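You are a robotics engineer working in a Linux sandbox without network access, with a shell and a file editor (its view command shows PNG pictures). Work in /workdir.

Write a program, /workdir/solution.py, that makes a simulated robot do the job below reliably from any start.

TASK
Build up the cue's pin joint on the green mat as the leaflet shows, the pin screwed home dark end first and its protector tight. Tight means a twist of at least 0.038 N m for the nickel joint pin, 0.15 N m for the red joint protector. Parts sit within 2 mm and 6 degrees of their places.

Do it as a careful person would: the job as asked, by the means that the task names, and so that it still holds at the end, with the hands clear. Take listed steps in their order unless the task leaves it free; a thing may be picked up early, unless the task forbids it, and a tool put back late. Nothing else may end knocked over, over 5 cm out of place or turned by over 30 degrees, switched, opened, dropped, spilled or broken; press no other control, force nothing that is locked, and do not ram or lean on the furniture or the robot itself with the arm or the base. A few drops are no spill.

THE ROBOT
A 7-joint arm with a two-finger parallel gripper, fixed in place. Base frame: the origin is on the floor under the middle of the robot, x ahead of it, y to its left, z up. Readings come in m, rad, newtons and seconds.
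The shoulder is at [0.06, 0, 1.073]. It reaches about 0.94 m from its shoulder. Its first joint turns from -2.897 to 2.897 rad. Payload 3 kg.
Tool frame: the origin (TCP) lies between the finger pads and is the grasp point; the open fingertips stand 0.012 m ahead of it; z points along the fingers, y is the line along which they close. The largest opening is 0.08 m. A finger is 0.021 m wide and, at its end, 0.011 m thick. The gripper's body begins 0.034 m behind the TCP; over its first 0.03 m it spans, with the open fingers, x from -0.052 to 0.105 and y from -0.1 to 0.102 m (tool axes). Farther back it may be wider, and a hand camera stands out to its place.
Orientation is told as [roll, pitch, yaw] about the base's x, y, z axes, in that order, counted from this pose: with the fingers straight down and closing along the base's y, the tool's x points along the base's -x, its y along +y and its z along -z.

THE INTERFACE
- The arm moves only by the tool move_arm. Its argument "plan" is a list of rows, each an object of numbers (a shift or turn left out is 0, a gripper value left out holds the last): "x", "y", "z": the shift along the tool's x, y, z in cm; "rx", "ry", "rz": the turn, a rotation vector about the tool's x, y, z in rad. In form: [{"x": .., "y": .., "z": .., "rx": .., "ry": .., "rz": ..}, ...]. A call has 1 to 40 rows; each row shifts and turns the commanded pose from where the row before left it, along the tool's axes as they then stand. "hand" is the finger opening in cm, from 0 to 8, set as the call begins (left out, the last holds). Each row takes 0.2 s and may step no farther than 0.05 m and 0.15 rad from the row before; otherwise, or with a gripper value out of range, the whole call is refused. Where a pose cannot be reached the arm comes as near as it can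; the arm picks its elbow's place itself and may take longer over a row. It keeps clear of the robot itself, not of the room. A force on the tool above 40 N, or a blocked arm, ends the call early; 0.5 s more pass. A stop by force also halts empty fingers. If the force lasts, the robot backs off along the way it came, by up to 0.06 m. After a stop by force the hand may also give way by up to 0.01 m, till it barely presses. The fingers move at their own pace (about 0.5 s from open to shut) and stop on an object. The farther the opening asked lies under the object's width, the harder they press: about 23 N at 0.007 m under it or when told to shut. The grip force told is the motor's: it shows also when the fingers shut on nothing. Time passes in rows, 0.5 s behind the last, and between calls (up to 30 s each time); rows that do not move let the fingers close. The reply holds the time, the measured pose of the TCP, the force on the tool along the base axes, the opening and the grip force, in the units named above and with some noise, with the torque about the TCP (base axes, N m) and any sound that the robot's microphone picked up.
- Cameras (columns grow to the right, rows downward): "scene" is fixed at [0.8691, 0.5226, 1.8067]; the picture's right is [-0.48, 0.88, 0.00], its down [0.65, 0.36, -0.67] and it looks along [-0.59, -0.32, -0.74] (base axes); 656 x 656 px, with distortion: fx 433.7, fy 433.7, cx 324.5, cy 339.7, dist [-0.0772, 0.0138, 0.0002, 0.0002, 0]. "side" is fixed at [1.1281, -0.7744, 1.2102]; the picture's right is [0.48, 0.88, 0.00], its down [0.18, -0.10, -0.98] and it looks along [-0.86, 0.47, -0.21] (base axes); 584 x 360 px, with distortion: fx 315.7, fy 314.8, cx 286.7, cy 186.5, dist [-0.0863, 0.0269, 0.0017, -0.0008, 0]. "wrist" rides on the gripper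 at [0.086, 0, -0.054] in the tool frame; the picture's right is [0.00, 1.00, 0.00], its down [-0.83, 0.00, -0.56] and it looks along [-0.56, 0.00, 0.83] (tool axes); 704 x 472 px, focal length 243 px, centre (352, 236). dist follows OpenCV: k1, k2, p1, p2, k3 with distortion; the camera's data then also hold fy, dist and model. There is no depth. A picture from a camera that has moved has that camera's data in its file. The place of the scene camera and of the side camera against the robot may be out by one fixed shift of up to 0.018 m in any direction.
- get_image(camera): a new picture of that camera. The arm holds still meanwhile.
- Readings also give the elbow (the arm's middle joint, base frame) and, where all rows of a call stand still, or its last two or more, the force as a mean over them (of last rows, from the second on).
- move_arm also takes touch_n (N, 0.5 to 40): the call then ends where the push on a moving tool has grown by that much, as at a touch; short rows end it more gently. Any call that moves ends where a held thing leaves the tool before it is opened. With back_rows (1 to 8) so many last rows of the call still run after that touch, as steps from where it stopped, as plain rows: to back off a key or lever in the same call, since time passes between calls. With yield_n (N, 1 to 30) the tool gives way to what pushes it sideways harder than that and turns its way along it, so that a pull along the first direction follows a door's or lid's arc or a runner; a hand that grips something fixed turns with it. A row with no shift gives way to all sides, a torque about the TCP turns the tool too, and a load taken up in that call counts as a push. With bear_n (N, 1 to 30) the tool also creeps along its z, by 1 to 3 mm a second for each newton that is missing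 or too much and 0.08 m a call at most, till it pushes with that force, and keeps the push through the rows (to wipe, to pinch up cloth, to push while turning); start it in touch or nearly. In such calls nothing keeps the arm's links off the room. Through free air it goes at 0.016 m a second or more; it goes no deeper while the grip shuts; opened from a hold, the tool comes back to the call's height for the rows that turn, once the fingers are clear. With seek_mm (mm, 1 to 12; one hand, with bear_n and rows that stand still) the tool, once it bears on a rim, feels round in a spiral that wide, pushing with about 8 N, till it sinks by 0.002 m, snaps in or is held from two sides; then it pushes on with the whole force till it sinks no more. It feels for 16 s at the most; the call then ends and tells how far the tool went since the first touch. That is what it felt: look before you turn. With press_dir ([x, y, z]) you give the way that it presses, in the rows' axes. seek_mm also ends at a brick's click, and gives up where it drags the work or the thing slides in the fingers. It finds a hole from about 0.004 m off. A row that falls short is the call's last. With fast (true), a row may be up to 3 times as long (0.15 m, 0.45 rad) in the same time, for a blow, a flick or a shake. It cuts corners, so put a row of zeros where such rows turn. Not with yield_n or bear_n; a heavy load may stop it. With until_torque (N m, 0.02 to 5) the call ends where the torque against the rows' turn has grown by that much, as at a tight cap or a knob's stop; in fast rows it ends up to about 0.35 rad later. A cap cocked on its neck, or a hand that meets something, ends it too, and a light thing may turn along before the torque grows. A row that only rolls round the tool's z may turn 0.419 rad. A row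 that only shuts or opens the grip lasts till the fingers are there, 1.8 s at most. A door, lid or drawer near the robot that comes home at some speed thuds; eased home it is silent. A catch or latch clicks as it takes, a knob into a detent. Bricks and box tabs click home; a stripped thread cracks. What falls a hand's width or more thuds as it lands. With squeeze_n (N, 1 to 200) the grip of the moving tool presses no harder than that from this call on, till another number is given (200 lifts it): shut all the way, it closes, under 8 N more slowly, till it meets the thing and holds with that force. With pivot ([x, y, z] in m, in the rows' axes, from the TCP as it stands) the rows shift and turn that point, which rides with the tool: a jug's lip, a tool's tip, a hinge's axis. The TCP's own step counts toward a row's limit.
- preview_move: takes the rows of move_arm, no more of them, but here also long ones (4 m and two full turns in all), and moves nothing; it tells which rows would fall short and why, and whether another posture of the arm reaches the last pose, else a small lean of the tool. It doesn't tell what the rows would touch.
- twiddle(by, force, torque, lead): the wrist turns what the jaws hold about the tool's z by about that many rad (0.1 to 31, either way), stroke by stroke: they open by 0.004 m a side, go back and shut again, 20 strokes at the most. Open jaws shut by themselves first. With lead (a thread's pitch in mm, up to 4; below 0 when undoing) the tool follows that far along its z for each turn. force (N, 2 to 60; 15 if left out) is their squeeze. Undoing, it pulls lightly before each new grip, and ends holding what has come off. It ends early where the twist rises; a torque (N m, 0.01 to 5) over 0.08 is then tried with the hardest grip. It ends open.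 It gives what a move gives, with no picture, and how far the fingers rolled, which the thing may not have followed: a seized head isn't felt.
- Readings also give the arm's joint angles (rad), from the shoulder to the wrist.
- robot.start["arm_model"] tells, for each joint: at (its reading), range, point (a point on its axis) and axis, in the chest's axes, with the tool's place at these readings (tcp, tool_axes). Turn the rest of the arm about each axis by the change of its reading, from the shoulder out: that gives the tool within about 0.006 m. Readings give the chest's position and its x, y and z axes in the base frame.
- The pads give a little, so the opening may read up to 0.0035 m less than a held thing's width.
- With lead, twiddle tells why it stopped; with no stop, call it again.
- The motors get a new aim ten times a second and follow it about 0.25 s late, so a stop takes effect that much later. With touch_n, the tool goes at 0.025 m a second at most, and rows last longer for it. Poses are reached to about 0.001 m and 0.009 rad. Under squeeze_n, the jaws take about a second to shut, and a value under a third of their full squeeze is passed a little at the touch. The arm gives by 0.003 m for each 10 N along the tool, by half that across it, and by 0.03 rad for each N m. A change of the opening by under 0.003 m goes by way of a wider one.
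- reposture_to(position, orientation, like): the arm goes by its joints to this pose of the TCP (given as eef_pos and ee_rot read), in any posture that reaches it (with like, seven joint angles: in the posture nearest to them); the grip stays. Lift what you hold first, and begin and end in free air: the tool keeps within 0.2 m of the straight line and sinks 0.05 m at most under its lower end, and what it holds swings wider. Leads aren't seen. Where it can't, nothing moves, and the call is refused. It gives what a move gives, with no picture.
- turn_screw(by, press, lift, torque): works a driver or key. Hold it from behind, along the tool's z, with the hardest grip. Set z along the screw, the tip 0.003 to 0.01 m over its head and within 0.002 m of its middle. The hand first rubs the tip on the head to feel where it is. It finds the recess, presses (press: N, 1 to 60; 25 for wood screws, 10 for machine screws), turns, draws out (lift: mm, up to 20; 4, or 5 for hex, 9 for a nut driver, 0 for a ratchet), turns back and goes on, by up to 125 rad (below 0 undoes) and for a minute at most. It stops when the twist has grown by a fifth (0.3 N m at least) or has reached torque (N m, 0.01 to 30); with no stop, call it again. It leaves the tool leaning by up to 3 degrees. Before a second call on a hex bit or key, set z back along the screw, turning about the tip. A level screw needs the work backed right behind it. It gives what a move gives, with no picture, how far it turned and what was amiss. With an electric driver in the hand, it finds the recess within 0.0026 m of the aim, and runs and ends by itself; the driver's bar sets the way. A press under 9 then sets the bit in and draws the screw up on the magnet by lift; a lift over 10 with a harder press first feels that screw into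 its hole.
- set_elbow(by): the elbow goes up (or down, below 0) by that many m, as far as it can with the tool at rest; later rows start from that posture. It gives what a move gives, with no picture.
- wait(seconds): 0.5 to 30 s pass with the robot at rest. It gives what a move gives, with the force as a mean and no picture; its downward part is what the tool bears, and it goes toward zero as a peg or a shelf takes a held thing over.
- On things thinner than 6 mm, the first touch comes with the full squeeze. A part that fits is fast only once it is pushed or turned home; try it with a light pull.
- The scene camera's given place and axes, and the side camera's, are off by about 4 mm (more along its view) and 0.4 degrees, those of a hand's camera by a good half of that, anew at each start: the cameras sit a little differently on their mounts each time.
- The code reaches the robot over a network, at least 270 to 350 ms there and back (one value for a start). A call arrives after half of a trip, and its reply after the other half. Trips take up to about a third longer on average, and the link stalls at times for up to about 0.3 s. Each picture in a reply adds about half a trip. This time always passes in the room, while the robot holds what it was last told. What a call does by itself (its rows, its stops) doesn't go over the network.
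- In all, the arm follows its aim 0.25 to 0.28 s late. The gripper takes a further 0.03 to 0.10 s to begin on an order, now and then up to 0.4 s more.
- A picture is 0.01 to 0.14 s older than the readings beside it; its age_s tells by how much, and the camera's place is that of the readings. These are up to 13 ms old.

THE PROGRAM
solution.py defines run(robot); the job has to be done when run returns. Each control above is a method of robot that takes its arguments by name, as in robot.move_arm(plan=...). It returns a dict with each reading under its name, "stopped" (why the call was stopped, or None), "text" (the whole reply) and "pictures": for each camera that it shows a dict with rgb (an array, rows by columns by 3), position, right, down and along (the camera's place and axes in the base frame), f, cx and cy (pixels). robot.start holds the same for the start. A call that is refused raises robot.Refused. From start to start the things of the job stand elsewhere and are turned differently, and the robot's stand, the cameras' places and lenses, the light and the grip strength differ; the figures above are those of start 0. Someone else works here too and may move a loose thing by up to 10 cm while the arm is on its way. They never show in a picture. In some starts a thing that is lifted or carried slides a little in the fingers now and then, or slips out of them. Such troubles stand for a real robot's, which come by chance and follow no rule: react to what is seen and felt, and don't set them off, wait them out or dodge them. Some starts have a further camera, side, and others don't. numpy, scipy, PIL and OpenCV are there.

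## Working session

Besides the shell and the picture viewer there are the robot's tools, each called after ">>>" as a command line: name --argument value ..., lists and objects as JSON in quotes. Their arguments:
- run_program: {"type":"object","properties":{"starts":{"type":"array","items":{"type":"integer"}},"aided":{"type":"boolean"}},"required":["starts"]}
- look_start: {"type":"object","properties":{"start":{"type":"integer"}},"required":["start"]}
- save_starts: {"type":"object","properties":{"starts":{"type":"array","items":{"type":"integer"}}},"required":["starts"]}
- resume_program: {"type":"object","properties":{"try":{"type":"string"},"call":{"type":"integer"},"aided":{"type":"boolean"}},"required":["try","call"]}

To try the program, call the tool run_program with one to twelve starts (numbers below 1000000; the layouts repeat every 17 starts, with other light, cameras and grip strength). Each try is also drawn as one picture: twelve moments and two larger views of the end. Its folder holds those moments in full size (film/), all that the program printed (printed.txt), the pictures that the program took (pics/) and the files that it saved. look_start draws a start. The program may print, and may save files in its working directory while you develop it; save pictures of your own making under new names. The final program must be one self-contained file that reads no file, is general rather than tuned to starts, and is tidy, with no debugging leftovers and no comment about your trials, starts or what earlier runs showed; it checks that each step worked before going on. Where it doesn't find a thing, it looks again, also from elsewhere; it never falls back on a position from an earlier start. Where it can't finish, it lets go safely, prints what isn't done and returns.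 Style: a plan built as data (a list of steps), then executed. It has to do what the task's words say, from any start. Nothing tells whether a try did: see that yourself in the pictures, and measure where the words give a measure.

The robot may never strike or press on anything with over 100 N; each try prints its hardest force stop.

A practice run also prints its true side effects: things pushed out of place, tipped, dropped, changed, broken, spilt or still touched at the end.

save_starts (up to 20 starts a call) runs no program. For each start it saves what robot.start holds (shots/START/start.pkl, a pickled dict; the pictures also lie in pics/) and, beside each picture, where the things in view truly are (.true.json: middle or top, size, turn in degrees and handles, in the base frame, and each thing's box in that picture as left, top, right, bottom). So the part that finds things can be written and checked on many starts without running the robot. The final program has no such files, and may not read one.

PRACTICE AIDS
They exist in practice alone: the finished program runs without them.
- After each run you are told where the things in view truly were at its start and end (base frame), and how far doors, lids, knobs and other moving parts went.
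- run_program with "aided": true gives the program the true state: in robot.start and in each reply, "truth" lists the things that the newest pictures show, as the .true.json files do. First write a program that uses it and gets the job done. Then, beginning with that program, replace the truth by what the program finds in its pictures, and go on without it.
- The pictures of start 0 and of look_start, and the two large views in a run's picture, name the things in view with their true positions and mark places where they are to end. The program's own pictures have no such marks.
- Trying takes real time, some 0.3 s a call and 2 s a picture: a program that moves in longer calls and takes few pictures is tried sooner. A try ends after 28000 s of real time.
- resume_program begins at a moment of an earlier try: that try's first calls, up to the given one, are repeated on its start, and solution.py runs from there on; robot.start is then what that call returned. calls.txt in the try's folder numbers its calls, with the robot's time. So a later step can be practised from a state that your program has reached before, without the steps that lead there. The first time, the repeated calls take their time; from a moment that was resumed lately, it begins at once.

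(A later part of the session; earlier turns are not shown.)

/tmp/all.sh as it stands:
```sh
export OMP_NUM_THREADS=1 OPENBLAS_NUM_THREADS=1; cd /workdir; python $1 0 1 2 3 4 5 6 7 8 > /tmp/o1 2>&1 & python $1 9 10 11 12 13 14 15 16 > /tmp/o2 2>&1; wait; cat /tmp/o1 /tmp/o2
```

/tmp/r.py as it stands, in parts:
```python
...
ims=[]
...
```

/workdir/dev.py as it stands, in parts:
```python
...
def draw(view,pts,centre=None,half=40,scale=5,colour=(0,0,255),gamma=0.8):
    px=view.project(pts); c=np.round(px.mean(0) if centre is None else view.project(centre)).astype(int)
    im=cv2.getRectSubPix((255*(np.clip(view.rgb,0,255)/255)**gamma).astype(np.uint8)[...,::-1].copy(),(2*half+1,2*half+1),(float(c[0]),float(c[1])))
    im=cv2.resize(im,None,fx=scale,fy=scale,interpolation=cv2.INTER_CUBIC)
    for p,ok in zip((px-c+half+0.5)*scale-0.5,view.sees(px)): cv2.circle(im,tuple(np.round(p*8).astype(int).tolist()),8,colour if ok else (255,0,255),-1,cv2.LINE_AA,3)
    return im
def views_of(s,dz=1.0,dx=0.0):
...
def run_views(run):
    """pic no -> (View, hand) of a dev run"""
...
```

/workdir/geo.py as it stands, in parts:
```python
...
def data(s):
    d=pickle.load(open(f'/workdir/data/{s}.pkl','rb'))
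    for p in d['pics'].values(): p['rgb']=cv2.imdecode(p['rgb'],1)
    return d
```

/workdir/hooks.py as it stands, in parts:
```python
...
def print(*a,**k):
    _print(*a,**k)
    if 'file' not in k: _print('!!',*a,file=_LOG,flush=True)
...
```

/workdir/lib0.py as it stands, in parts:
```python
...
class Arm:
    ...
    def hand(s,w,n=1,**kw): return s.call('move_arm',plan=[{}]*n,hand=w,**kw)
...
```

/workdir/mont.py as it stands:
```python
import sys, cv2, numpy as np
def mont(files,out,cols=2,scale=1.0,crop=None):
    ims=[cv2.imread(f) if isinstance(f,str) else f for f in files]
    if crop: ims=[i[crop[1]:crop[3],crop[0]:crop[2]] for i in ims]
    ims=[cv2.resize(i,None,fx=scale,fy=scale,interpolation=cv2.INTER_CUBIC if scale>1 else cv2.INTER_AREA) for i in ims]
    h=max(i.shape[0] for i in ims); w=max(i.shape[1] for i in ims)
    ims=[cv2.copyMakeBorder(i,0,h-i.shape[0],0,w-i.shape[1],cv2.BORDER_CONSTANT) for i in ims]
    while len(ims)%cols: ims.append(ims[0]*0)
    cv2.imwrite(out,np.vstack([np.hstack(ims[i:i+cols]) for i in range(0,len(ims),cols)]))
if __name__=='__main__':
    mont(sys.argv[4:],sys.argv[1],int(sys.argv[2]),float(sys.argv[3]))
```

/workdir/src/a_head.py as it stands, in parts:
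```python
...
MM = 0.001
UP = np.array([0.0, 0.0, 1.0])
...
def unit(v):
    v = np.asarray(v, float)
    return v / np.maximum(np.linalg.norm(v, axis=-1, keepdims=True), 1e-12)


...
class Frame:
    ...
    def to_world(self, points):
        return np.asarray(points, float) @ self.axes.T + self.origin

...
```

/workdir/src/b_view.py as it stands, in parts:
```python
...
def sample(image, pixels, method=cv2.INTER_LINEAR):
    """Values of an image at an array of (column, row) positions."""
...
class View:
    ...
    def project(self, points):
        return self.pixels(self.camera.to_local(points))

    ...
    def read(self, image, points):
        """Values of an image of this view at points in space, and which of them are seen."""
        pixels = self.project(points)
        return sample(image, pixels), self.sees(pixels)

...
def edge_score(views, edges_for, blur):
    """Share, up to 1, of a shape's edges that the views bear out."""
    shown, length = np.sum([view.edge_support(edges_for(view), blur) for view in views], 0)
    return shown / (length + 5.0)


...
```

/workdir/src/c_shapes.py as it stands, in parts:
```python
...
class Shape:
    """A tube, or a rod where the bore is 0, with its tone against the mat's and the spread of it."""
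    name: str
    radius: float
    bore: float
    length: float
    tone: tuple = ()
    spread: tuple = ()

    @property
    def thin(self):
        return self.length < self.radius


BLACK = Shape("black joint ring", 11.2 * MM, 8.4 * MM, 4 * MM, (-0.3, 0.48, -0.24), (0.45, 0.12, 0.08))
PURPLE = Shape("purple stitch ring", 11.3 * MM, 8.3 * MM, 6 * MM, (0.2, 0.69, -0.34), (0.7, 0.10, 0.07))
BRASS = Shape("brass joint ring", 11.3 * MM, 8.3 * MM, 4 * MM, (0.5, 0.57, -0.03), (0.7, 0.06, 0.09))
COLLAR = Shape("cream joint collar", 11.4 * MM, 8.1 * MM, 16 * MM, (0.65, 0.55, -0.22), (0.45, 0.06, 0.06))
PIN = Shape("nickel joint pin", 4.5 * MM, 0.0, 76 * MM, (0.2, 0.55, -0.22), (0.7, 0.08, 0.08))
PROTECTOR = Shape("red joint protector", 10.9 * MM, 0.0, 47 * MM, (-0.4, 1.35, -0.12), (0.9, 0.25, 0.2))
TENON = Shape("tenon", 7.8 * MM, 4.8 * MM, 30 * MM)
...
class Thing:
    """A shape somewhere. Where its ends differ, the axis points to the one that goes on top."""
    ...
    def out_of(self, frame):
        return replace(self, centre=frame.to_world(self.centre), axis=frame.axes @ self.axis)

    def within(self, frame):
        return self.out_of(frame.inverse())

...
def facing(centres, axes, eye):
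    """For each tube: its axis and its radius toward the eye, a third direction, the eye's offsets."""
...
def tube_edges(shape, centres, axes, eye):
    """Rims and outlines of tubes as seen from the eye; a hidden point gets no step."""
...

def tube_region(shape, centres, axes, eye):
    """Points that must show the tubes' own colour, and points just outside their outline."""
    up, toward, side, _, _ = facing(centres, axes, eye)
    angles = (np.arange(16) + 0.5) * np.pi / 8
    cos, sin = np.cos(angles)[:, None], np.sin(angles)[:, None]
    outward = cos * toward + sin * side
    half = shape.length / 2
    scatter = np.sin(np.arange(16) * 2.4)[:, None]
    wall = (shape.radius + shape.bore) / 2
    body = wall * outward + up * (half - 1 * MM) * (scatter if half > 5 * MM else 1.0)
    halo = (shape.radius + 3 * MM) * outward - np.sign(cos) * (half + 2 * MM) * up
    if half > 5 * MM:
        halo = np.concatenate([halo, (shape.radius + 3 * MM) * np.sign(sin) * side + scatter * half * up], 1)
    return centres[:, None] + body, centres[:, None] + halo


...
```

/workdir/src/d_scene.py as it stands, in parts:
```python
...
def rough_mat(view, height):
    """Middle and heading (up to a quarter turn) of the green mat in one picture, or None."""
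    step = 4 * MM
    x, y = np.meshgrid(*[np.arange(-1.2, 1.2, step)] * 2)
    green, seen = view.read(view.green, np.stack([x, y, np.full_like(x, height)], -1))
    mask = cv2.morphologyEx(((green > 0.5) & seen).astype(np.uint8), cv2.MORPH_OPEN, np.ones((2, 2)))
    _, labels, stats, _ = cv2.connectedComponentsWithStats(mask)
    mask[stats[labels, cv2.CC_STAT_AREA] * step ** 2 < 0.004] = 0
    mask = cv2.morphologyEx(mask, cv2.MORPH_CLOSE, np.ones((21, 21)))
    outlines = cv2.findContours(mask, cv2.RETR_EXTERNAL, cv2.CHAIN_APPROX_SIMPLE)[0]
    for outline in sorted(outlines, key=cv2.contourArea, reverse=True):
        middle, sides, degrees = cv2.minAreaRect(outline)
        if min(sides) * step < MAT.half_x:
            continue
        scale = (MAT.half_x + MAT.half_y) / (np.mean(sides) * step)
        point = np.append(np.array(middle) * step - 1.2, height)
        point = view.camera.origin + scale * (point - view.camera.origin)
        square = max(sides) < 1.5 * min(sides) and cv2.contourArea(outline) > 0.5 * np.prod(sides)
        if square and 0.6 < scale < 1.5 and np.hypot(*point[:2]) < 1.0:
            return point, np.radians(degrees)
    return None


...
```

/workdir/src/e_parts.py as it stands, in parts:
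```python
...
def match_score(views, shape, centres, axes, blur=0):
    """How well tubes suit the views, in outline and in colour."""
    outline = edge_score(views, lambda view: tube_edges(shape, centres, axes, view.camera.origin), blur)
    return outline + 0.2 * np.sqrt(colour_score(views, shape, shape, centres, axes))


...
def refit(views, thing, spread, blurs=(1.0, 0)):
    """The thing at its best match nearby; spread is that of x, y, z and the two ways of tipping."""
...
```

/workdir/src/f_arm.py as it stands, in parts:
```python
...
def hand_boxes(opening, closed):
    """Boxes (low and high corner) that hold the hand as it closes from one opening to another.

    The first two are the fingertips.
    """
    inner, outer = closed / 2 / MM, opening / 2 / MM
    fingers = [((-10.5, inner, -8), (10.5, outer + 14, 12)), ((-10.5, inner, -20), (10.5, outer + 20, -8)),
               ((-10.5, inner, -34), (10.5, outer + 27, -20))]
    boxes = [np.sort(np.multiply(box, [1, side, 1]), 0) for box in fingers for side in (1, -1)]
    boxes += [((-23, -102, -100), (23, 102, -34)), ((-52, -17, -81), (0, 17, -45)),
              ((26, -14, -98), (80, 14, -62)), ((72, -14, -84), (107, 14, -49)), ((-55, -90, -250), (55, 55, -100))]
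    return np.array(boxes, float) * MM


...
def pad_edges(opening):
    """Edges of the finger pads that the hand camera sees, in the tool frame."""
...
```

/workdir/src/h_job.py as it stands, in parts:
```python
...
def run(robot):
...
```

View /workdir/v/m.png

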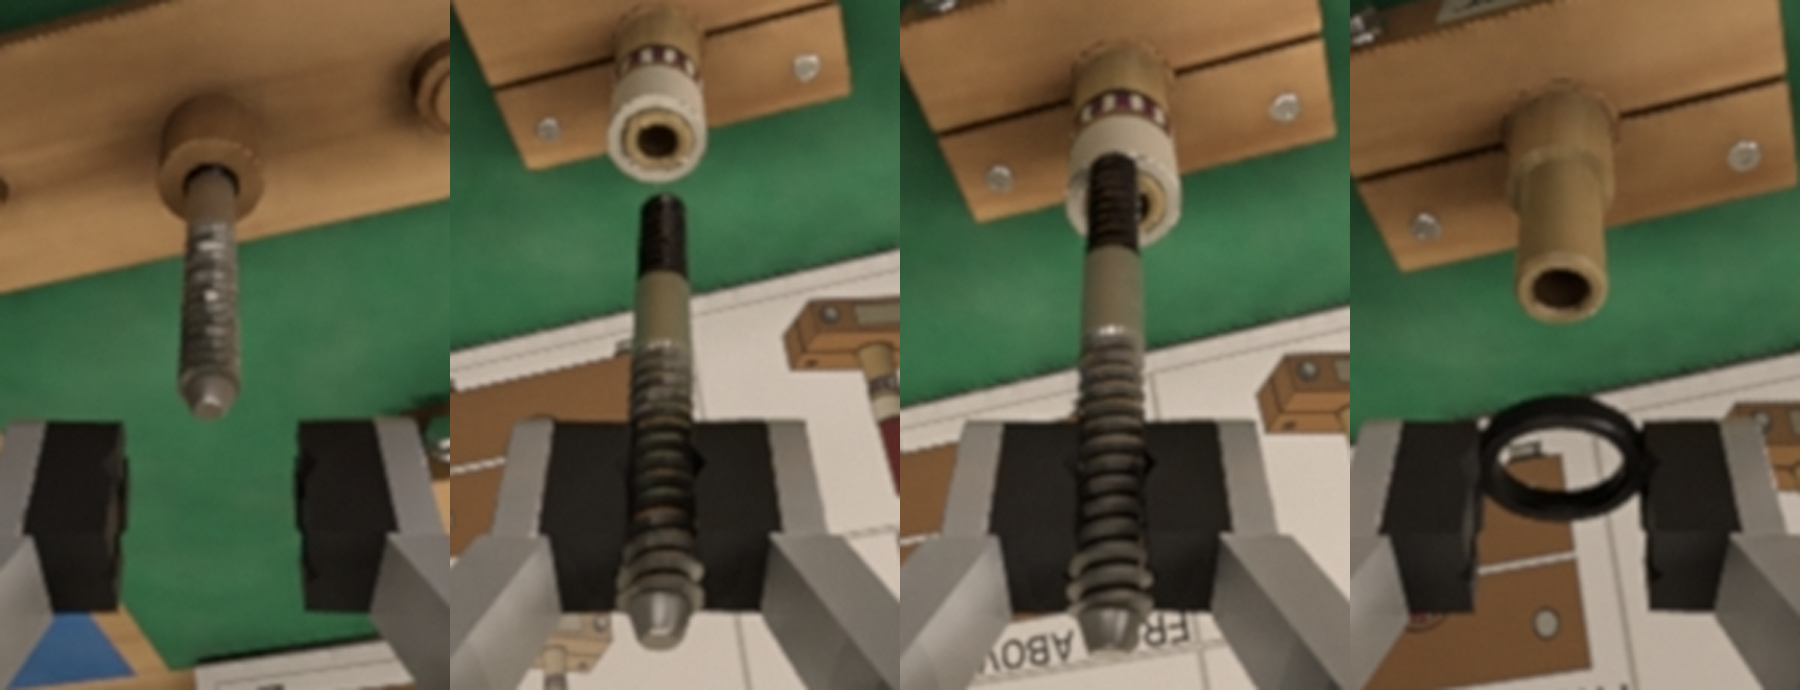

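```bash
cd /workdir && python - <<'E'
exec(open('/workdir/dev.py').read())
d=data(10)
for k,t in d['truth'].items(): print(t)
V=run_views('runs/021_start10')
for k,sh,z in ((22,BLACK,10.5),(28,PURPLE,9.5),(34,BRASS,10.5),(40,COLLAR,4.5)):
    v=V[k]
    for R in (10.9,11.1,11.3):
        s=replace(sh,radius=R*MM,bore=sh.bore)
        t=Thing(s,np.array([0,0,z*MM]),np.array([0,0,-1.])).out_of(v.hand)
        r=refit([v],t,[3*MM,3*MM,3*MM,.1,.1],blurs=(1.0,0,0)).within(v.hand)
        print(sh.name,R,r.centre*1000,r.axis,'%.3f'%r.score)
E
```

```text
{'name': 'black joint ring', 'centre': [0.399, 0.508, 0.742], 'size': [0.023, 0.023, 0.004], 'yaw': 83.0, 'tilt': 0, 'foot_top_z': [0.74, 0.744]}
{'name': 'purple stitch ring', 'centre': [0.246, 0.399, 0.743], 'size': [0.023, 0.023, 0.006], 'yaw': -17.0, 'tilt': 0, 'foot_top_z': [0.74, 0.746]}
{'name': 'brass joint ring', 'centre': [0.535, 0.514, 0.742], 'size': [0.023, 0.023, 0.004], 'yaw': -35.0, 'tilt': 0, 'foot_top_z': [0.74, 0.744]}
{'name': 'cream joint collar', 'centre': [0.438, 0.519, 0.748], 'size': [0.023, 0.023, 0.016], 'yaw': 102.0, 'tilt': 0, 'foot_top_z': [0.74, 0.756]}
{'name': 'nickel joint pin', 'centre': [0.471, 0.453, 0.788], 'size': [0.009, 0.009, 0.076], 'yaw': 0.0, 'tilt': 0, 'foot_top_z': [0.75, 0.826]}
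{'name': 'red joint protector', 'centre': [0.383, 0.382, 0.764], 'size': [0.022, 0.022, 0.048], 'yaw': -133.0, 'tilt': 0, 'foot_top_z': [0.74, 0.788]}
{'name': 'joint parts board', 'centre': [0.39, 0.453, 0.755], 'size': [0.324, 0.064, 0.03], 'yaw': 0.0, 'tilt': 0, 'foot_top_z': [0.74, 0.77]}
{'name': 'blue chalk box', 'centre': [0.14, 0.478, 0.751], 'size': [0.052, 0.027, 0.023], 'yaw': 8.0, 'tilt': 0, 'foot_top_z': [0.74, 0.763]}
{'name': 'screw-in bumper', 'centre': [0.71, 0.583, 0.875], 'size': [0.026, 0.026, 0.052], 'yaw': 0.0, 'tilt': 0, 'foot_top_z': [0.849, 0.9]}
{'name': 'cream butt cap', 'centre': [0.71, 0.583, 0.872], 'size': [0.031, 0.031, 0.025], 'yaw': 0.0, 'tilt': 0, 'foot_top_z': [0.86, 0.885]}
{'name': 'black stitch ring', 'centre': [0.71, 0.583, 0.853], 'size': [0.031, 0.031, 0.006], 'yaw': 0.0, 'tilt': 0, 'foot_top_z': [0.85, 0.856]}
{'name': 'green tip tin', 'centre': [0.14, 0.573, 0.748], 'size': [0.048, 0.048, 0.017], 'yaw': -6.0, 'tilt': 0, 'foot_top_z': [0.74, 0.757]}
{'name': 'cracked sleeve', 'centre': [0.71, 0.583, 0.818], 'size': [0.031, 0.031, 0.064], 'yaw': 0.0, 'tilt': 0, 'foot_top_z': [0.786, 0.85]}
{'name': 'pin joint leaflet', 'centre': [0.342, 0.814, 0.873], 'size': [0.42, 0.193, 0.265], 'yaw': 2.0, 'tilt': 0, 'foot_top_z': [0.74, 1.005]}
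{'name': 'white mailer right inner wall', 'centre': [0.038, 0.5, 0.741], 'handles': [[0.061, 0.5, 0.741]], 'moves': 'turns', 'axis': [0.0, -1.0, 0.0], 'pivot': [0.008, 0.5, 0.741], 'now': 0.0, 'shut_open': [90.0, 0.0]}
{'name': 'red trim ring', 'centre': [0.71, 0.583, 0.858], 'size': [0.031, 0.031, 0.004], 'yaw': 0.0, 'tilt': 0, 'foot_top_z': [0.856, 0.86]}
{'name': 'sleeve', 'centre': [0.815, 0.458, 0.772], 'size': [0.031, 0.031, 0.064], 'yaw': 0.0, 'tilt': 0, 'foot_top_z': [0.74, 0.804]}
{'name': 'scrap tray', 'centre': [0.85, 0.613, 0.754], 'size': [0.1, 0.12, 0.028], 'yaw': 0.0, 'tilt': 0, 'foot_top_z': [0.74, 0.768]}
{'name': 'white mailer right wall top', 'centre': [0.005, 0.5, 0.741], 'moves': 'turns', 'axis': [0.0, -1.0, 0.0], 'pivot': [0.003, 0.5, 0.741], 'now': 0.0, 'shut_open': [90.0, 0.0]}
{'name': 'white mailer right outer wall', 'centre': [-0.028, 0.5, 0.741], 'moves': 'turns', 'axis': [0.0, -1.0, 0.0], 'pivot': [-0.059, 0.5, 0.741], 'now': -0.0, 'shut_open': [90.0, 0.0]}
{'name': 'white mailer right front ear', 'centre': [-0.038, 0.417, 0.741], 'handles': [[-0.02, 0.421, 0.741]], 'moves': 'turns', 'axis': [0.0, -1.0, 0.0], 'pivot': [-0.062, 0.415, 0.741], 'now': -0.0, 'shut_open': [90.0, 0.0]}
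{'name': 'white mailer right back ear', 'centre': [-0.038, 0.583, 0.741], 'handles': [[-0.02, 0.579, 0.741]], 'moves': 'turns', 'axis': [0.0, -1.0, 0.0], 'pivot': [-0.061, 0.585, 0.741], 'now': 0.0, 'shut_open': [90.0, 0.0]}
{'name': 'white mailer right lid wing', 'centre': [-0.044, 0.669, 0.741], 'handles': [[-0.021, 0.679, 0.741]], 'moves': 'turns', 'axis': [0.0, -1.0, 0.0], 'pivot': [-0.067, 0.667, 0.741], 'now': 0.0, 'shut_open': [90.0, 0.0]}
{'name': 'white mailer front wall', 'centre': [-0.145, 0.416, 0.741], 'moves': 'turns', 'axis': [-1.0, 0.0, 0.0], 'pivot': [-0.145, 0.447, 0.741], 'now': 0.0, 'shut_open': [90.0, 0.0]}
{'name': 'handle leaflet', 'centre': [0.805, 0.867, 0.873], 'size': [0.42, 0.193, 0.265], 'yaw': 0.0, 'tilt': 0, 'foot_top_z': [0.74, 1.005]}
black joint ring 10.9 [-3.59  0.34 12.05] [ 0.08  0.03 -1.  ] 0.665
black joint ring 11.1 [-4.04  0.38 12.4 ] [ 0.08  0.03 -1.  ] 0.653
black joint ring 11.3 [-2.36  0.76 11.36] [ 0.06  0.05 -1.  ] 0.616
purple stitch ring 10.9 [1.38 1.36 8.64] [ 0.01  0.08 -1.  ] 0.524
purple stitch ring 11.1 [0.81 1.22 8.89] [-0.01  0.1  -1.  ] 0.520
purple stitch ring 11.3 [0.25 1.24 9.24] [-0.01  0.1  -0.99] 0.511
brass joint ring 10.9 [-1.98  0.47 10.9 ] [ 0.07  0.05 -1.  ] 0.558
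brass joint ring 11.1 [-2.78  0.46 11.47] [ 0.07  0.04 -1.  ] 0.555
brass joint ring 11.3 [-2.92  0.47 11.53] [ 0.06  0.04 -1.  ] 0.541
cream joint collar 10.9 [ 1.87 -0.42  3.33] [ 0.02 -0.01 -1.  ] 0.539
cream joint collar 11.1 [0.97 0.08 3.82] [ 0.01 -0.03 -1.  ] 0.533
cream joint collar 11.3 [ 0.36 -0.1   4.19] [ 0.03  0.   -1.  ] 0.537
```

```bash
cd /workdir && python - <<'E'
exec(open('/workdir/dev.py').read())
V=run_views('runs/021_start10'); ims=[]
for k,sh,z in ((22,BLACK,10.5),(28,PURPLE,9.5),(34,BRASS,10.5),(40,COLLAR,4.5)):
    v=V[k]
    t=Thing(sh,np.array([0,0,z*MM]),np.array([0,0,-1.])).out_of(v.hand)
    p,s=tube_edges(sh,t.centre[None],t.axis[None],v.camera.origin); p=p[np.linalg.norm(s,axis=-1)>0]
    pts=np.concatenate([p,v.hand.to_world(pad_edges(v.w)[0])])
    ims.append(draw(v,pts,v.hand.to_world([0,0,0.003]),half=62,scale=7,gamma=0.55))
cv2.imwrite('v/m.png',np.vstack([np.hstack(ims[:2]),np.hstack(ims[2:])]))
E
```

```text
(no output)
```

View /workdir/v/m.png

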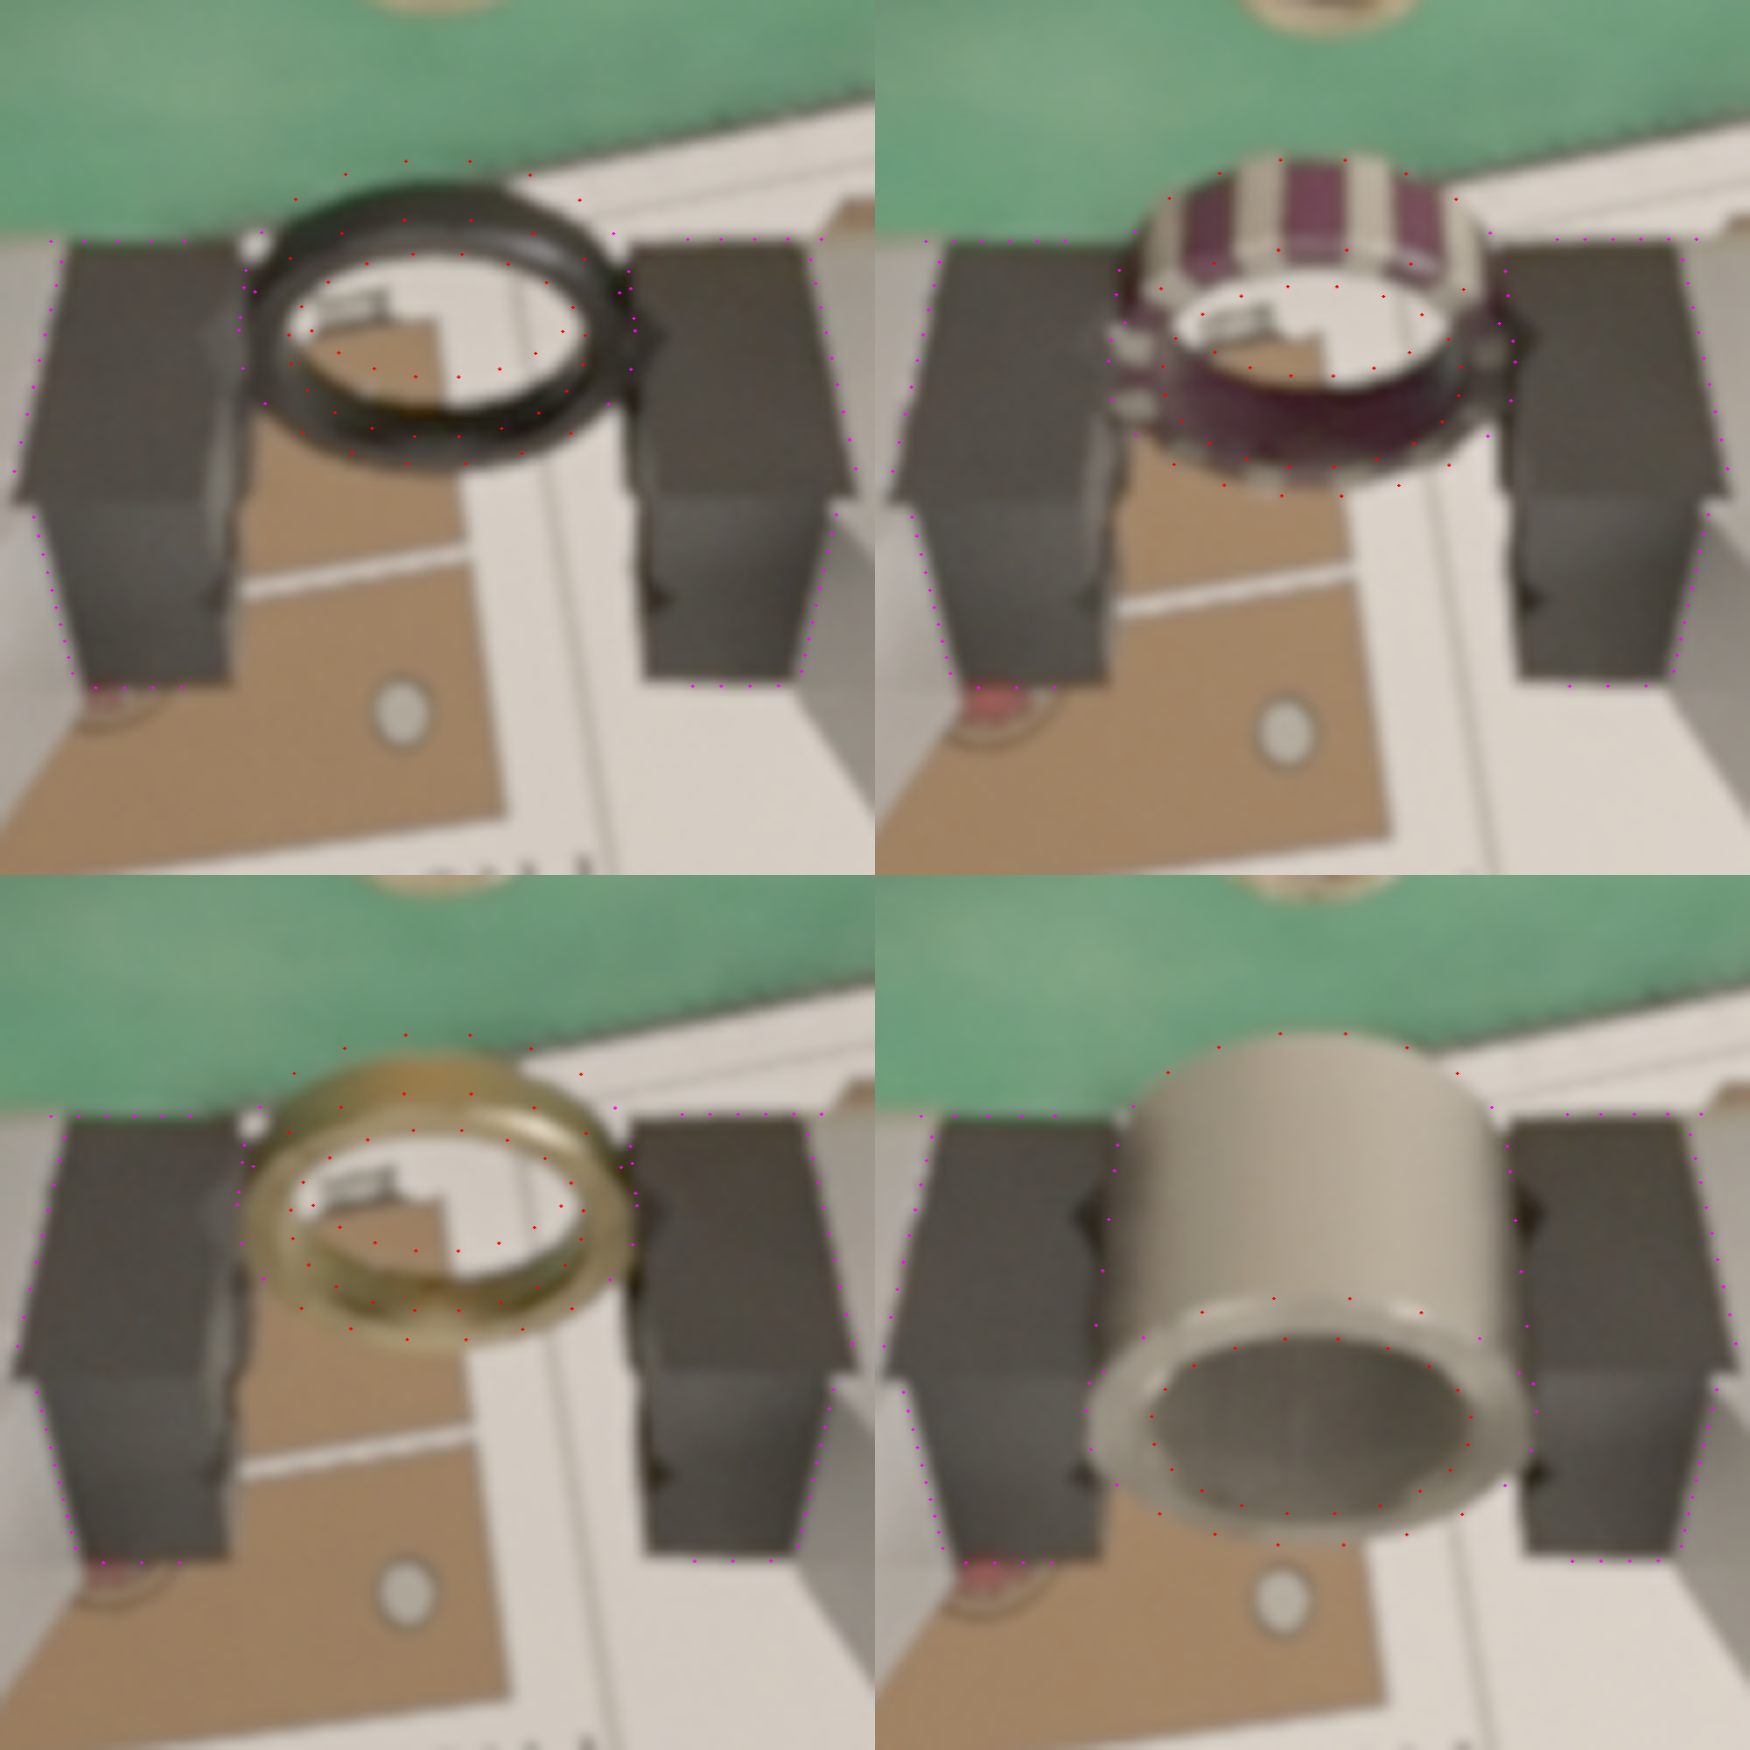

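```bash
cd /workdir && python - <<'E'
exec(open('/workdir/dev.py').read())
V=run_views('runs/021_start10'); ims=[]
def rect(v,centre,axis,x0=0):
    a,t,s,_,_=facing(centre[None],axis[None],v.camera.origin); t=t[0,0]; s=s[0,0]
    hh=np.arange(86,-12,-0.1)*MM; ss=np.arange(-12,12,0.1)*MM
    P=centre-axis*0.038+hh[:,None,None]*axis+ss[None,:,None]*s+x0*t
    im=sample((255*(v.raw/255.)**0.6).astype(np.uint8),v.project(P),cv2.INTER_CUBIC)[...,::-1].copy()
    for h in range(0,81,5): cv2.line(im,(0,860-10*h),(20 if h%10 else 40,860-10*h),(0,0,255),1)
    for r in (-4.5,0,4.5): im[::12,int(120+10*r)]=(0,255,255)
    return im
v=V[46]; c=v.hand.to_world([2.6*MM,0,25.7*MM]); ims+= [rect(v,c,UP),rect(v,c,UP,4.3*MM)]
for k in (43,44,45): ims+=[rect(V[k],np.array([.471,.453,.7875]),UP)]
d,W=views_of(10)
for k in ('s2','nickel1'): W[k].raw=W[k].rgb; ims+=[rect(W[k],np.array([.471,.453,.788]),UP)]
cv2.imwrite('v/m.png',np.hstack(ims))
E
```

```text
(no output)
```

View /workdir/v/m.png

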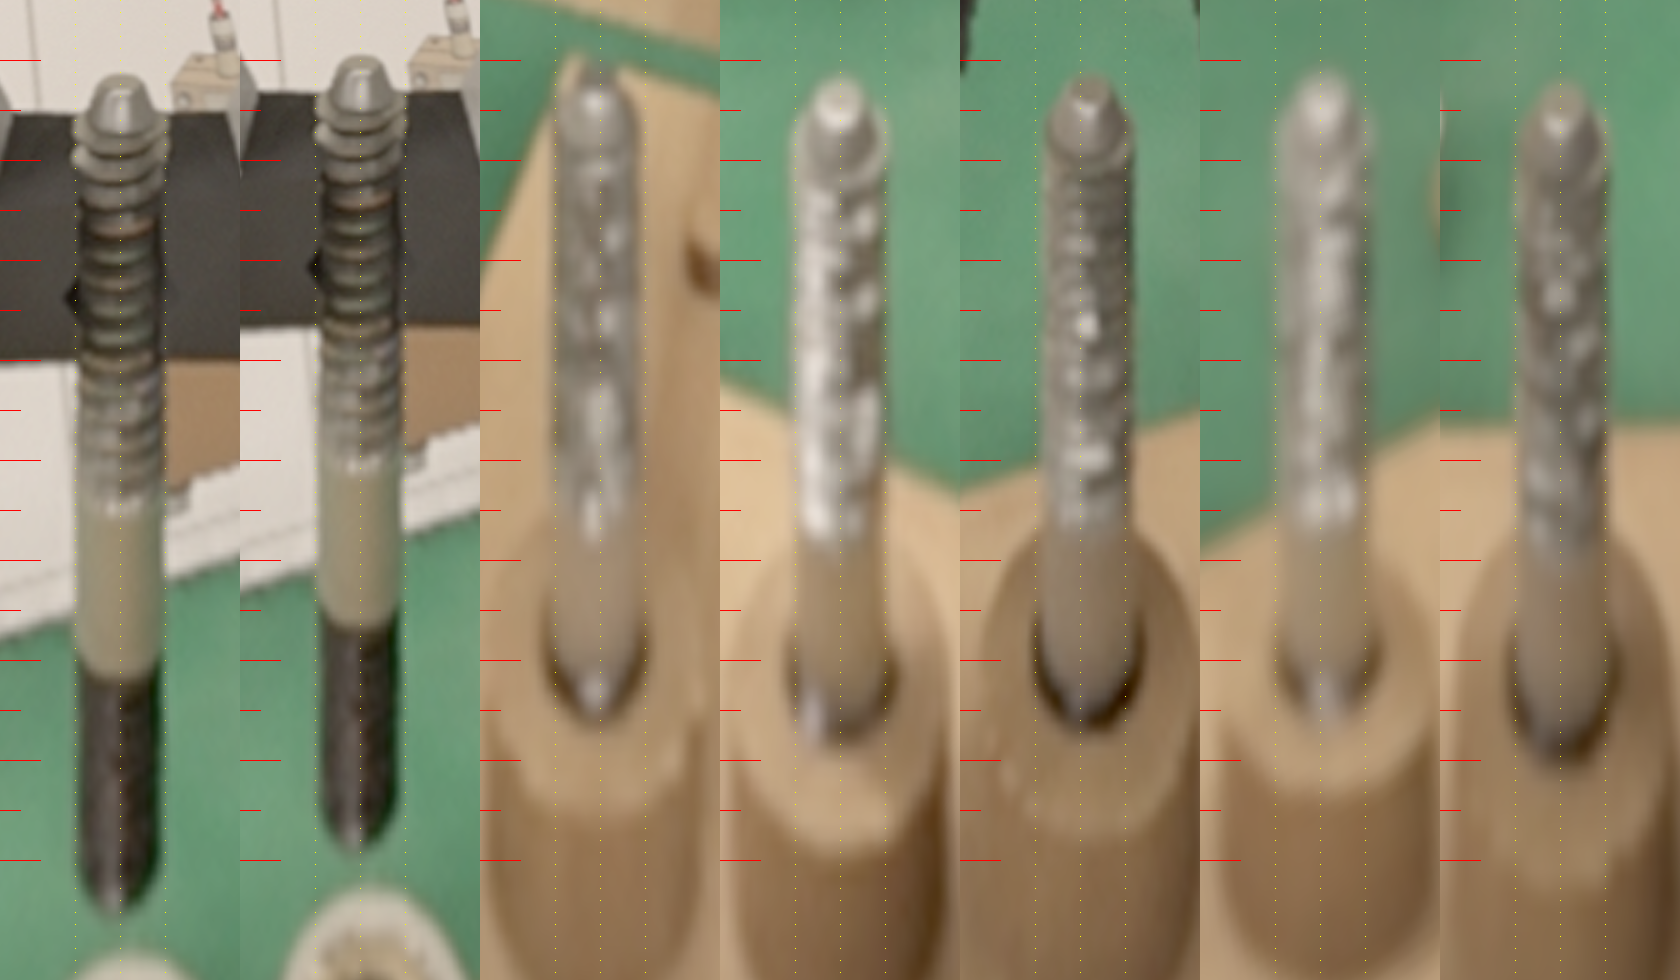

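```bash
cd /workdir && grep -ho "the commanded[^|]*" runs/*/log.txt runs/*/printed.txt runs/*/calls.txt 2>/dev/null | cut -c1-200 | sort | uniq -c | head; sed -n 28,33p runs/021_start10/calls.txt | cut -c1-250
python - <<'E'
import re
p='/workdir/src/c_shapes.py'; t=open(p).read()
t=t.replace('''    """A tube, or a rod where the bore is 0, with its tone against the mat's and the spread of it."""
''','''    """A tube, or a rod where the bore is 0, with its tone against the mat's and the spread of it.

    A stepped rod has sections, each a shape and the place of its middle along the axis.
    """
''').replace('''    spread: tuple = ()

''','''    spread: tuple = ()
    sections: tuple = ()

''')
t=t.replace('''PIN = Shape("nickel joint pin", 4.5 * MM, 0.0, 76 * MM, (0.2, 0.55, -0.22), (0.7, 0.08, 0.08))
''','''PIN = Shape("nickel joint pin", 4.5 * MM, 0.0, 76 * MM, (0.2, 0.55, -0.22), (0.7, 0.08, 0.08),
            ((Shape("dark end", 3.9 * MM, 0.0, 23 * MM), -26.5 * MM), (Shape("shank", 4.5 * MM, 0.0, 49 * MM), 9.5 * MM),
             (Shape("tip", 2 * MM, 0.0, 0.1 * MM), 38 * MM)))
''')
t=t.replace('''def tube_region(''','''def outline(shape, centres, axes, eye):
    """The edges of all the sections of a shape."""
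    edges = [tube_edges(section, centres + place * axes, axes, eye) for section, place in shape.sections or [(shape, 0)]]
    return [np.concatenate(each, 1) for each in zip(*edges)]


def tube_region(''')
open(p,'w').write(t)
p='/workdir/src/e_parts.py'; t=open(p).read()
t=t.replace('''    outline = edge_score(views, lambda view: tube_edges(shape, centres, axes, view.camera.origin), blur)
    return outline + 0.2''','''    shown = edge_score(views, lambda view: outline(shape, centres, axes, view.camera.origin), blur)
    return shown + 0.2''')
open(p,'w').write(t)
p='/workdir/src/d_scene.py'; t=open(p).read()
t=t.replace('''    outlines = cv2.findContours''','''    patches = cv2.findContours''').replace("for outline in sorted(outlines,","for patch in sorted(patches,").replace("minAreaRect(outline)","minAreaRect(patch)").replace("contourArea(outline)","contourArea(patch)")
open(p,'w').write(t)
p='/workdir/src/f_arm.py'; t=open(p).read()
t=t.replace("((-23, -102, -100), (23, 102, -34))","((-33, -104, -100), (33, 104, -34))")
open(p,'w').write(t)
E
cat /tmp/gr.py; python - <<'E'
exec(open('/workdir/dev.py').read())
V=run_views('runs/021_start10')
t=Thing(PIN,np.array([.471,.453,.7868]),UP)
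for ks in ((43,44),(45,),(14,15,16,17,18)):
    r=refit([V[k] for k in ks],t,[2*MM,2*MM,0,0,0]); print(ks,r.centre*1000,r.score)
    r=refit([V[k] for k in ks],t,[2*MM,2*MM,2*MM,.03,.03]); print(ks,r.centre*1000,r.axis,r.score)
for k in (46,47):
  for z in (25,26,27):
    v=V[k]; t=Thing(PIN,np.array([0,0,z*MM]),-UP).out_of(v.hand)
    r=refit([v],t,[3*MM,3*MM,0,.15,.15]).within(v.hand); print(k,r.centre*1000,r.axis,r.foot*1000,r.score)
  r=refit([v],t,[3*MM,3*MM,3*MM,.15,.15]).within(v.hand); print(k,'free',r.centre*1000,r.axis,r.foot*1000,r.score)
E
```

```text
     22 the commanded pose is now the measured one
      1 the commanded pose is now the measured one []
      1 the commanded pose now lies on the row's line, as far along as the tool got
28 80.3 s preview_move
29 82.0 s move_arm
30 85.5 s move_arm
31 90.0 s move_arm
32 92.5 s move_arm
33 94.2 s move_arm
exec(open('/workdir/dev.py').read())
ST=pickle.load(open('stations.pkl','rb'))
SH=dict(black=BLACK,purple=PURPLE,brass=BRASS,cream=COLLAR,nickel=PIN,red=PROTECTOR)
F={**pickle.load(open('/tmp/found0.pkl','rb')),**pickle.load(open('/tmp/found9.pkl','rb'))}
for s in map(int,sys.argv[1:]):
    o,yw,bo,by,tone=ST[s]; B=Bench(level_frame(o,yw),level_frame(bo,by)); t0=time.time()
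    for k,sh in SH.items(): B.parts[sh]=Thing(sh,*F[s,k])
    if s==4: B.parts[BRASS]=Thing(BRASS,B.station.to_world([.006,-.085,.012]),UP)
    if s==0: B.parts[PROTECTOR].axis*=np.sign(-B.parts[PROTECTOR].axis[1])
    cue=Thing(CUE,o+UP*.041,UP); line=''
    for k,sh in SH.items():
        t=B.parts.pop(sh); R=Room(B,B.others(sh)+[cue],t.centre)
        try: g=R.best(grasps_for(t,B),2*sh.radius-2*MM,lambda p:True)
        except Trouble: line+=' | %s NONE'%k; continue
        h=t.within(g.pose)
        line+=' | %s c%.1f y%.1f l%.0f w%.0f x%.0f z%.0f'%(k[:3],R.clearance(g.pose,g.opening,2*sh.radius-2*MM)*1000,wrist_yaw(g.pose)-yw-np.pi/2,np.degrees(np.arcsin(-g.pose.axes[2,0])),g.opening*1000,h.centre[0]*1000,h.centre[2]*1000)+' p%.0f'%np.degrees(np.arcsin(-h.axis[0]))
    print(s,line,'%.0fs'%(time.time()-t0),flush=True)
(43, 44) [470.92 453.18 786.8 ] 0.4640681506451955
(43, 44) [470.55 453.87 788.21] [ 0.   -0.02  1.  ] 0.4780384372245291
(45,) [471.95 453.81 786.8 ] 0.47864914777055284
(45,) [471.43 451.96 788.31] [0.   0.01 1.  ] 0.4964004904720878
(14, 15, 16, 17, 18) [471.13 453.22 786.8 ] 0.3343861232578438
(14, 15, 16, 17, 18) [470.88 453.1  788.03] [-0.  0.  1.] 0.34498490859154285
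46 [ 2.01  0.14 24.99] [-0.06 -0.   -1.  ] [ 4.37  0.27 62.92] 0.5116181789414891
46 [ 0.75  0.14 26.  ] [-0.09 -0.   -1.  ] [ 4.    0.31 63.86] 0.5097037055205561
46 [ 1.75  0.16 26.99] [ 0.05  0.   -1.  ] [-0.28  0.02 64.94] 0.5418608258556594
46 free [ 1.56  0.13 27.12] [ 0.05  0.   -1.  ] [-0.43  0.02 65.06] 0.5410915456625351
47 [ 4.47  0.14 25.08] [ 0.09  0.01 -1.  ] [ 1.06 -0.08 62.93] 0.4410830375965977
47 [-0.05  0.33 26.  ] [ 0.17 -0.03 -0.99] [-6.35  1.59 63.45] 0.4462250068813665
47 [ 2.28  0.28 27.04] [ 0.06  0.01 -1.  ] [ 0.1  -0.04 64.98] 0.45070995708499434
47 free [ 6.01  0.12 28.61] [-0.11  0.   -0.99] [10.19  0.11 66.38] 0.49175474728614293
```

```bash
cd /workdir && cat >> dev.py <<'E'
def overlay(v,things,centre=None,half=40,scale=5,gamma=0.6):
    pts=[]
    for t in things:
        p,s=outline(t.shape,t.centre[None],t.axis[None],v.camera.origin); pts.append(p[np.linalg.norm(s,axis=-1)>0])
    return draw(v,np.concatenate(pts),centre,half,scale,gamma=gamma)
E
python - <<'E'
exec(open('/workdir/dev.py').read())
V=run_views('runs/021_start10'); ims=[]
for k,c,a in ((46,(2.6,0.14,25.7),0),(46,(1.56,0.13,27.12),.05),(47,(6.0,.12,28.6),-.11),(47,(6,0.12,25.),-.2)):
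    v=V[k]; t=Thing(PIN,np.array(c)*MM,unit([a,0,-1])).out_of(v.hand)
    ims.append(overlay(v,[t],t.centre+.008*UP,half=92,scale=6)[:,350:-350])
cv2.imwrite('v/m.png',np.hstack(ims))
E
```

```text
(no output)
```

View /workdir/v/m.png

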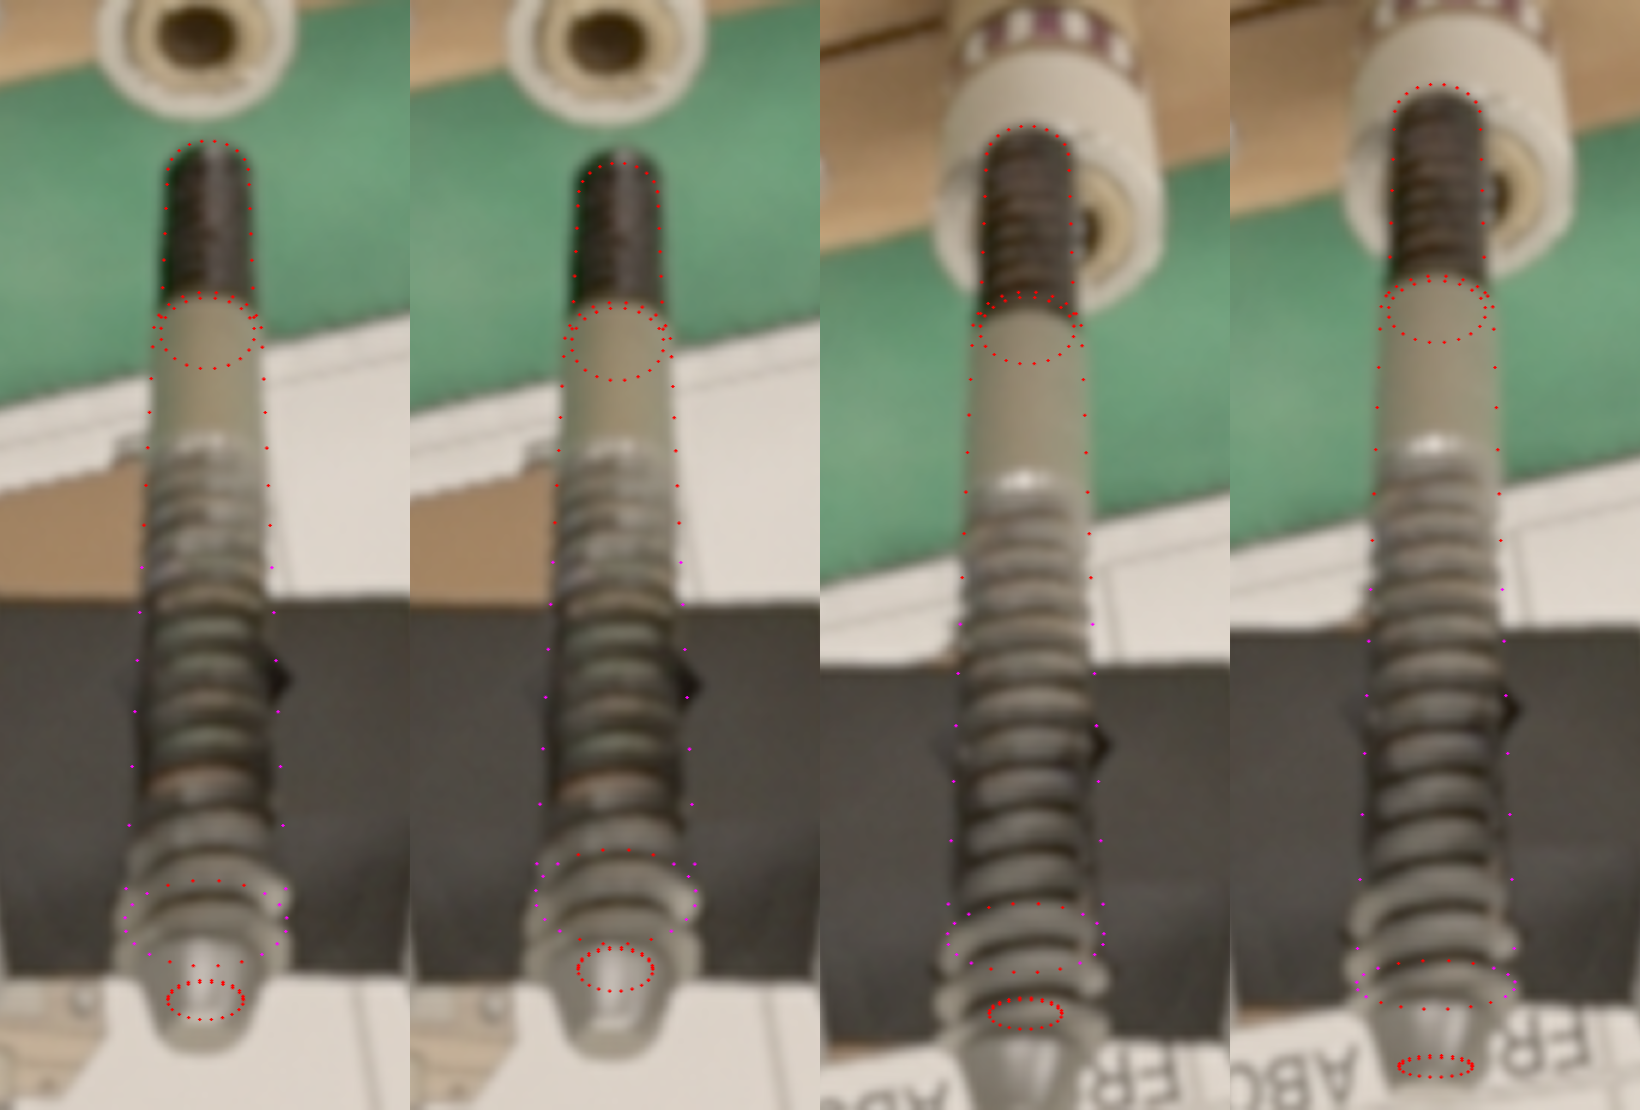

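```bash
cd /workdir && python - <<'E'
p='/workdir/src/c_shapes.py'; t=open(p).read()
t=t.replace('''    """A tube, or a rod where the bore is 0, with its tone against the mat's and the spread of it.

    A stepped rod has sections, each a shape and the place of its middle along the axis.
    """
''','''    """A tube, or a rod where the bore is 0, with its tone against the mat's and the spread of it."""
''').replace('''    sections: tuple = ()
''','')
a=t.index('PIN = Shape('); b=t.index('PROTECTOR = Shape')
t=t[:a]+'''PIN = Shape("nickel joint pin", 4.5 * MM, 0.0, 76 * MM, (0.2, 0.55, -0.22), (0.7, 0.08, 0.08))
DARK_END = Shape("pin's dark end", 3.9 * MM, 0.0, 23.5 * MM, (-0.6, 0.6, -0.28), (0.4, 0.2, 0.15))
'''+t[b:]
a=t.index('def outline('); b=t.index('def tube_region(')
t=t[:a]+t[b:]
open(p,'w').write(t)
p='/workdir/src/e_parts.py'; t=open(p).read()
t=t.replace("outline(shape, centres","tube_edges(shape, centres")
open(p,'w').write(t)
p='/workdir/dev.py'; t=open(p).read(); t=t.replace("p,s=outline(","p,s=tube_edges("); open(p,'w').write(t)
E
python - <<'E'
exec(open('/workdir/dev.py').read())
V=run_views('runs/021_start10')
for k in (46,47):
  v=V[k]
  for z in (24.5,26):
    t=Thing(DARK_END,np.array([0,0,(z+26.25)*MM]),-UP).out_of(v.hand)
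    r=refit([v],t,[4*MM,2*MM,0,.05,.02],blurs=(2,1,0)); print('tone',np.median(v.read(v.tone,r.centre+np.outer(np.linspace(-8,8,9)*MM,UP))[0],0)); r=r.within(v.hand); print(k,r.centre*1000,r.axis,r.foot*1000,r.score)
E
OMP_NUM_THREADS=1 /tmp/all.sh /tmp/gr.py | cut -c1-260
```

```text
tone [-0.59  0.64 -0.19]
46 [ 3.76  0.2  50.74] [ 0.04 -0.   -1.  ] [ 3.26  0.21 62.48] 0.6323574855727225
tone [-0.62  0.65 -0.19]
46 [ 2.69  0.12 52.24] [ 0.04 -0.01 -1.  ] [ 2.27  0.18 63.98] 0.6310785497806226
tone [-0.85  0.7  -0.12]
47 [10.85  0.19 50.95] [-0.08  0.01 -1.  ] [11.83  0.05 62.66] 0.6199424833824883
tone [-0.84  0.7  -0.12]
47 [ 9.89  0.2  52.43] [-0.1   0.01 -1.  ] [11.04  0.03 64.13] 0.6203899217232298bash: /tmp/all.sh: Permission denied
```

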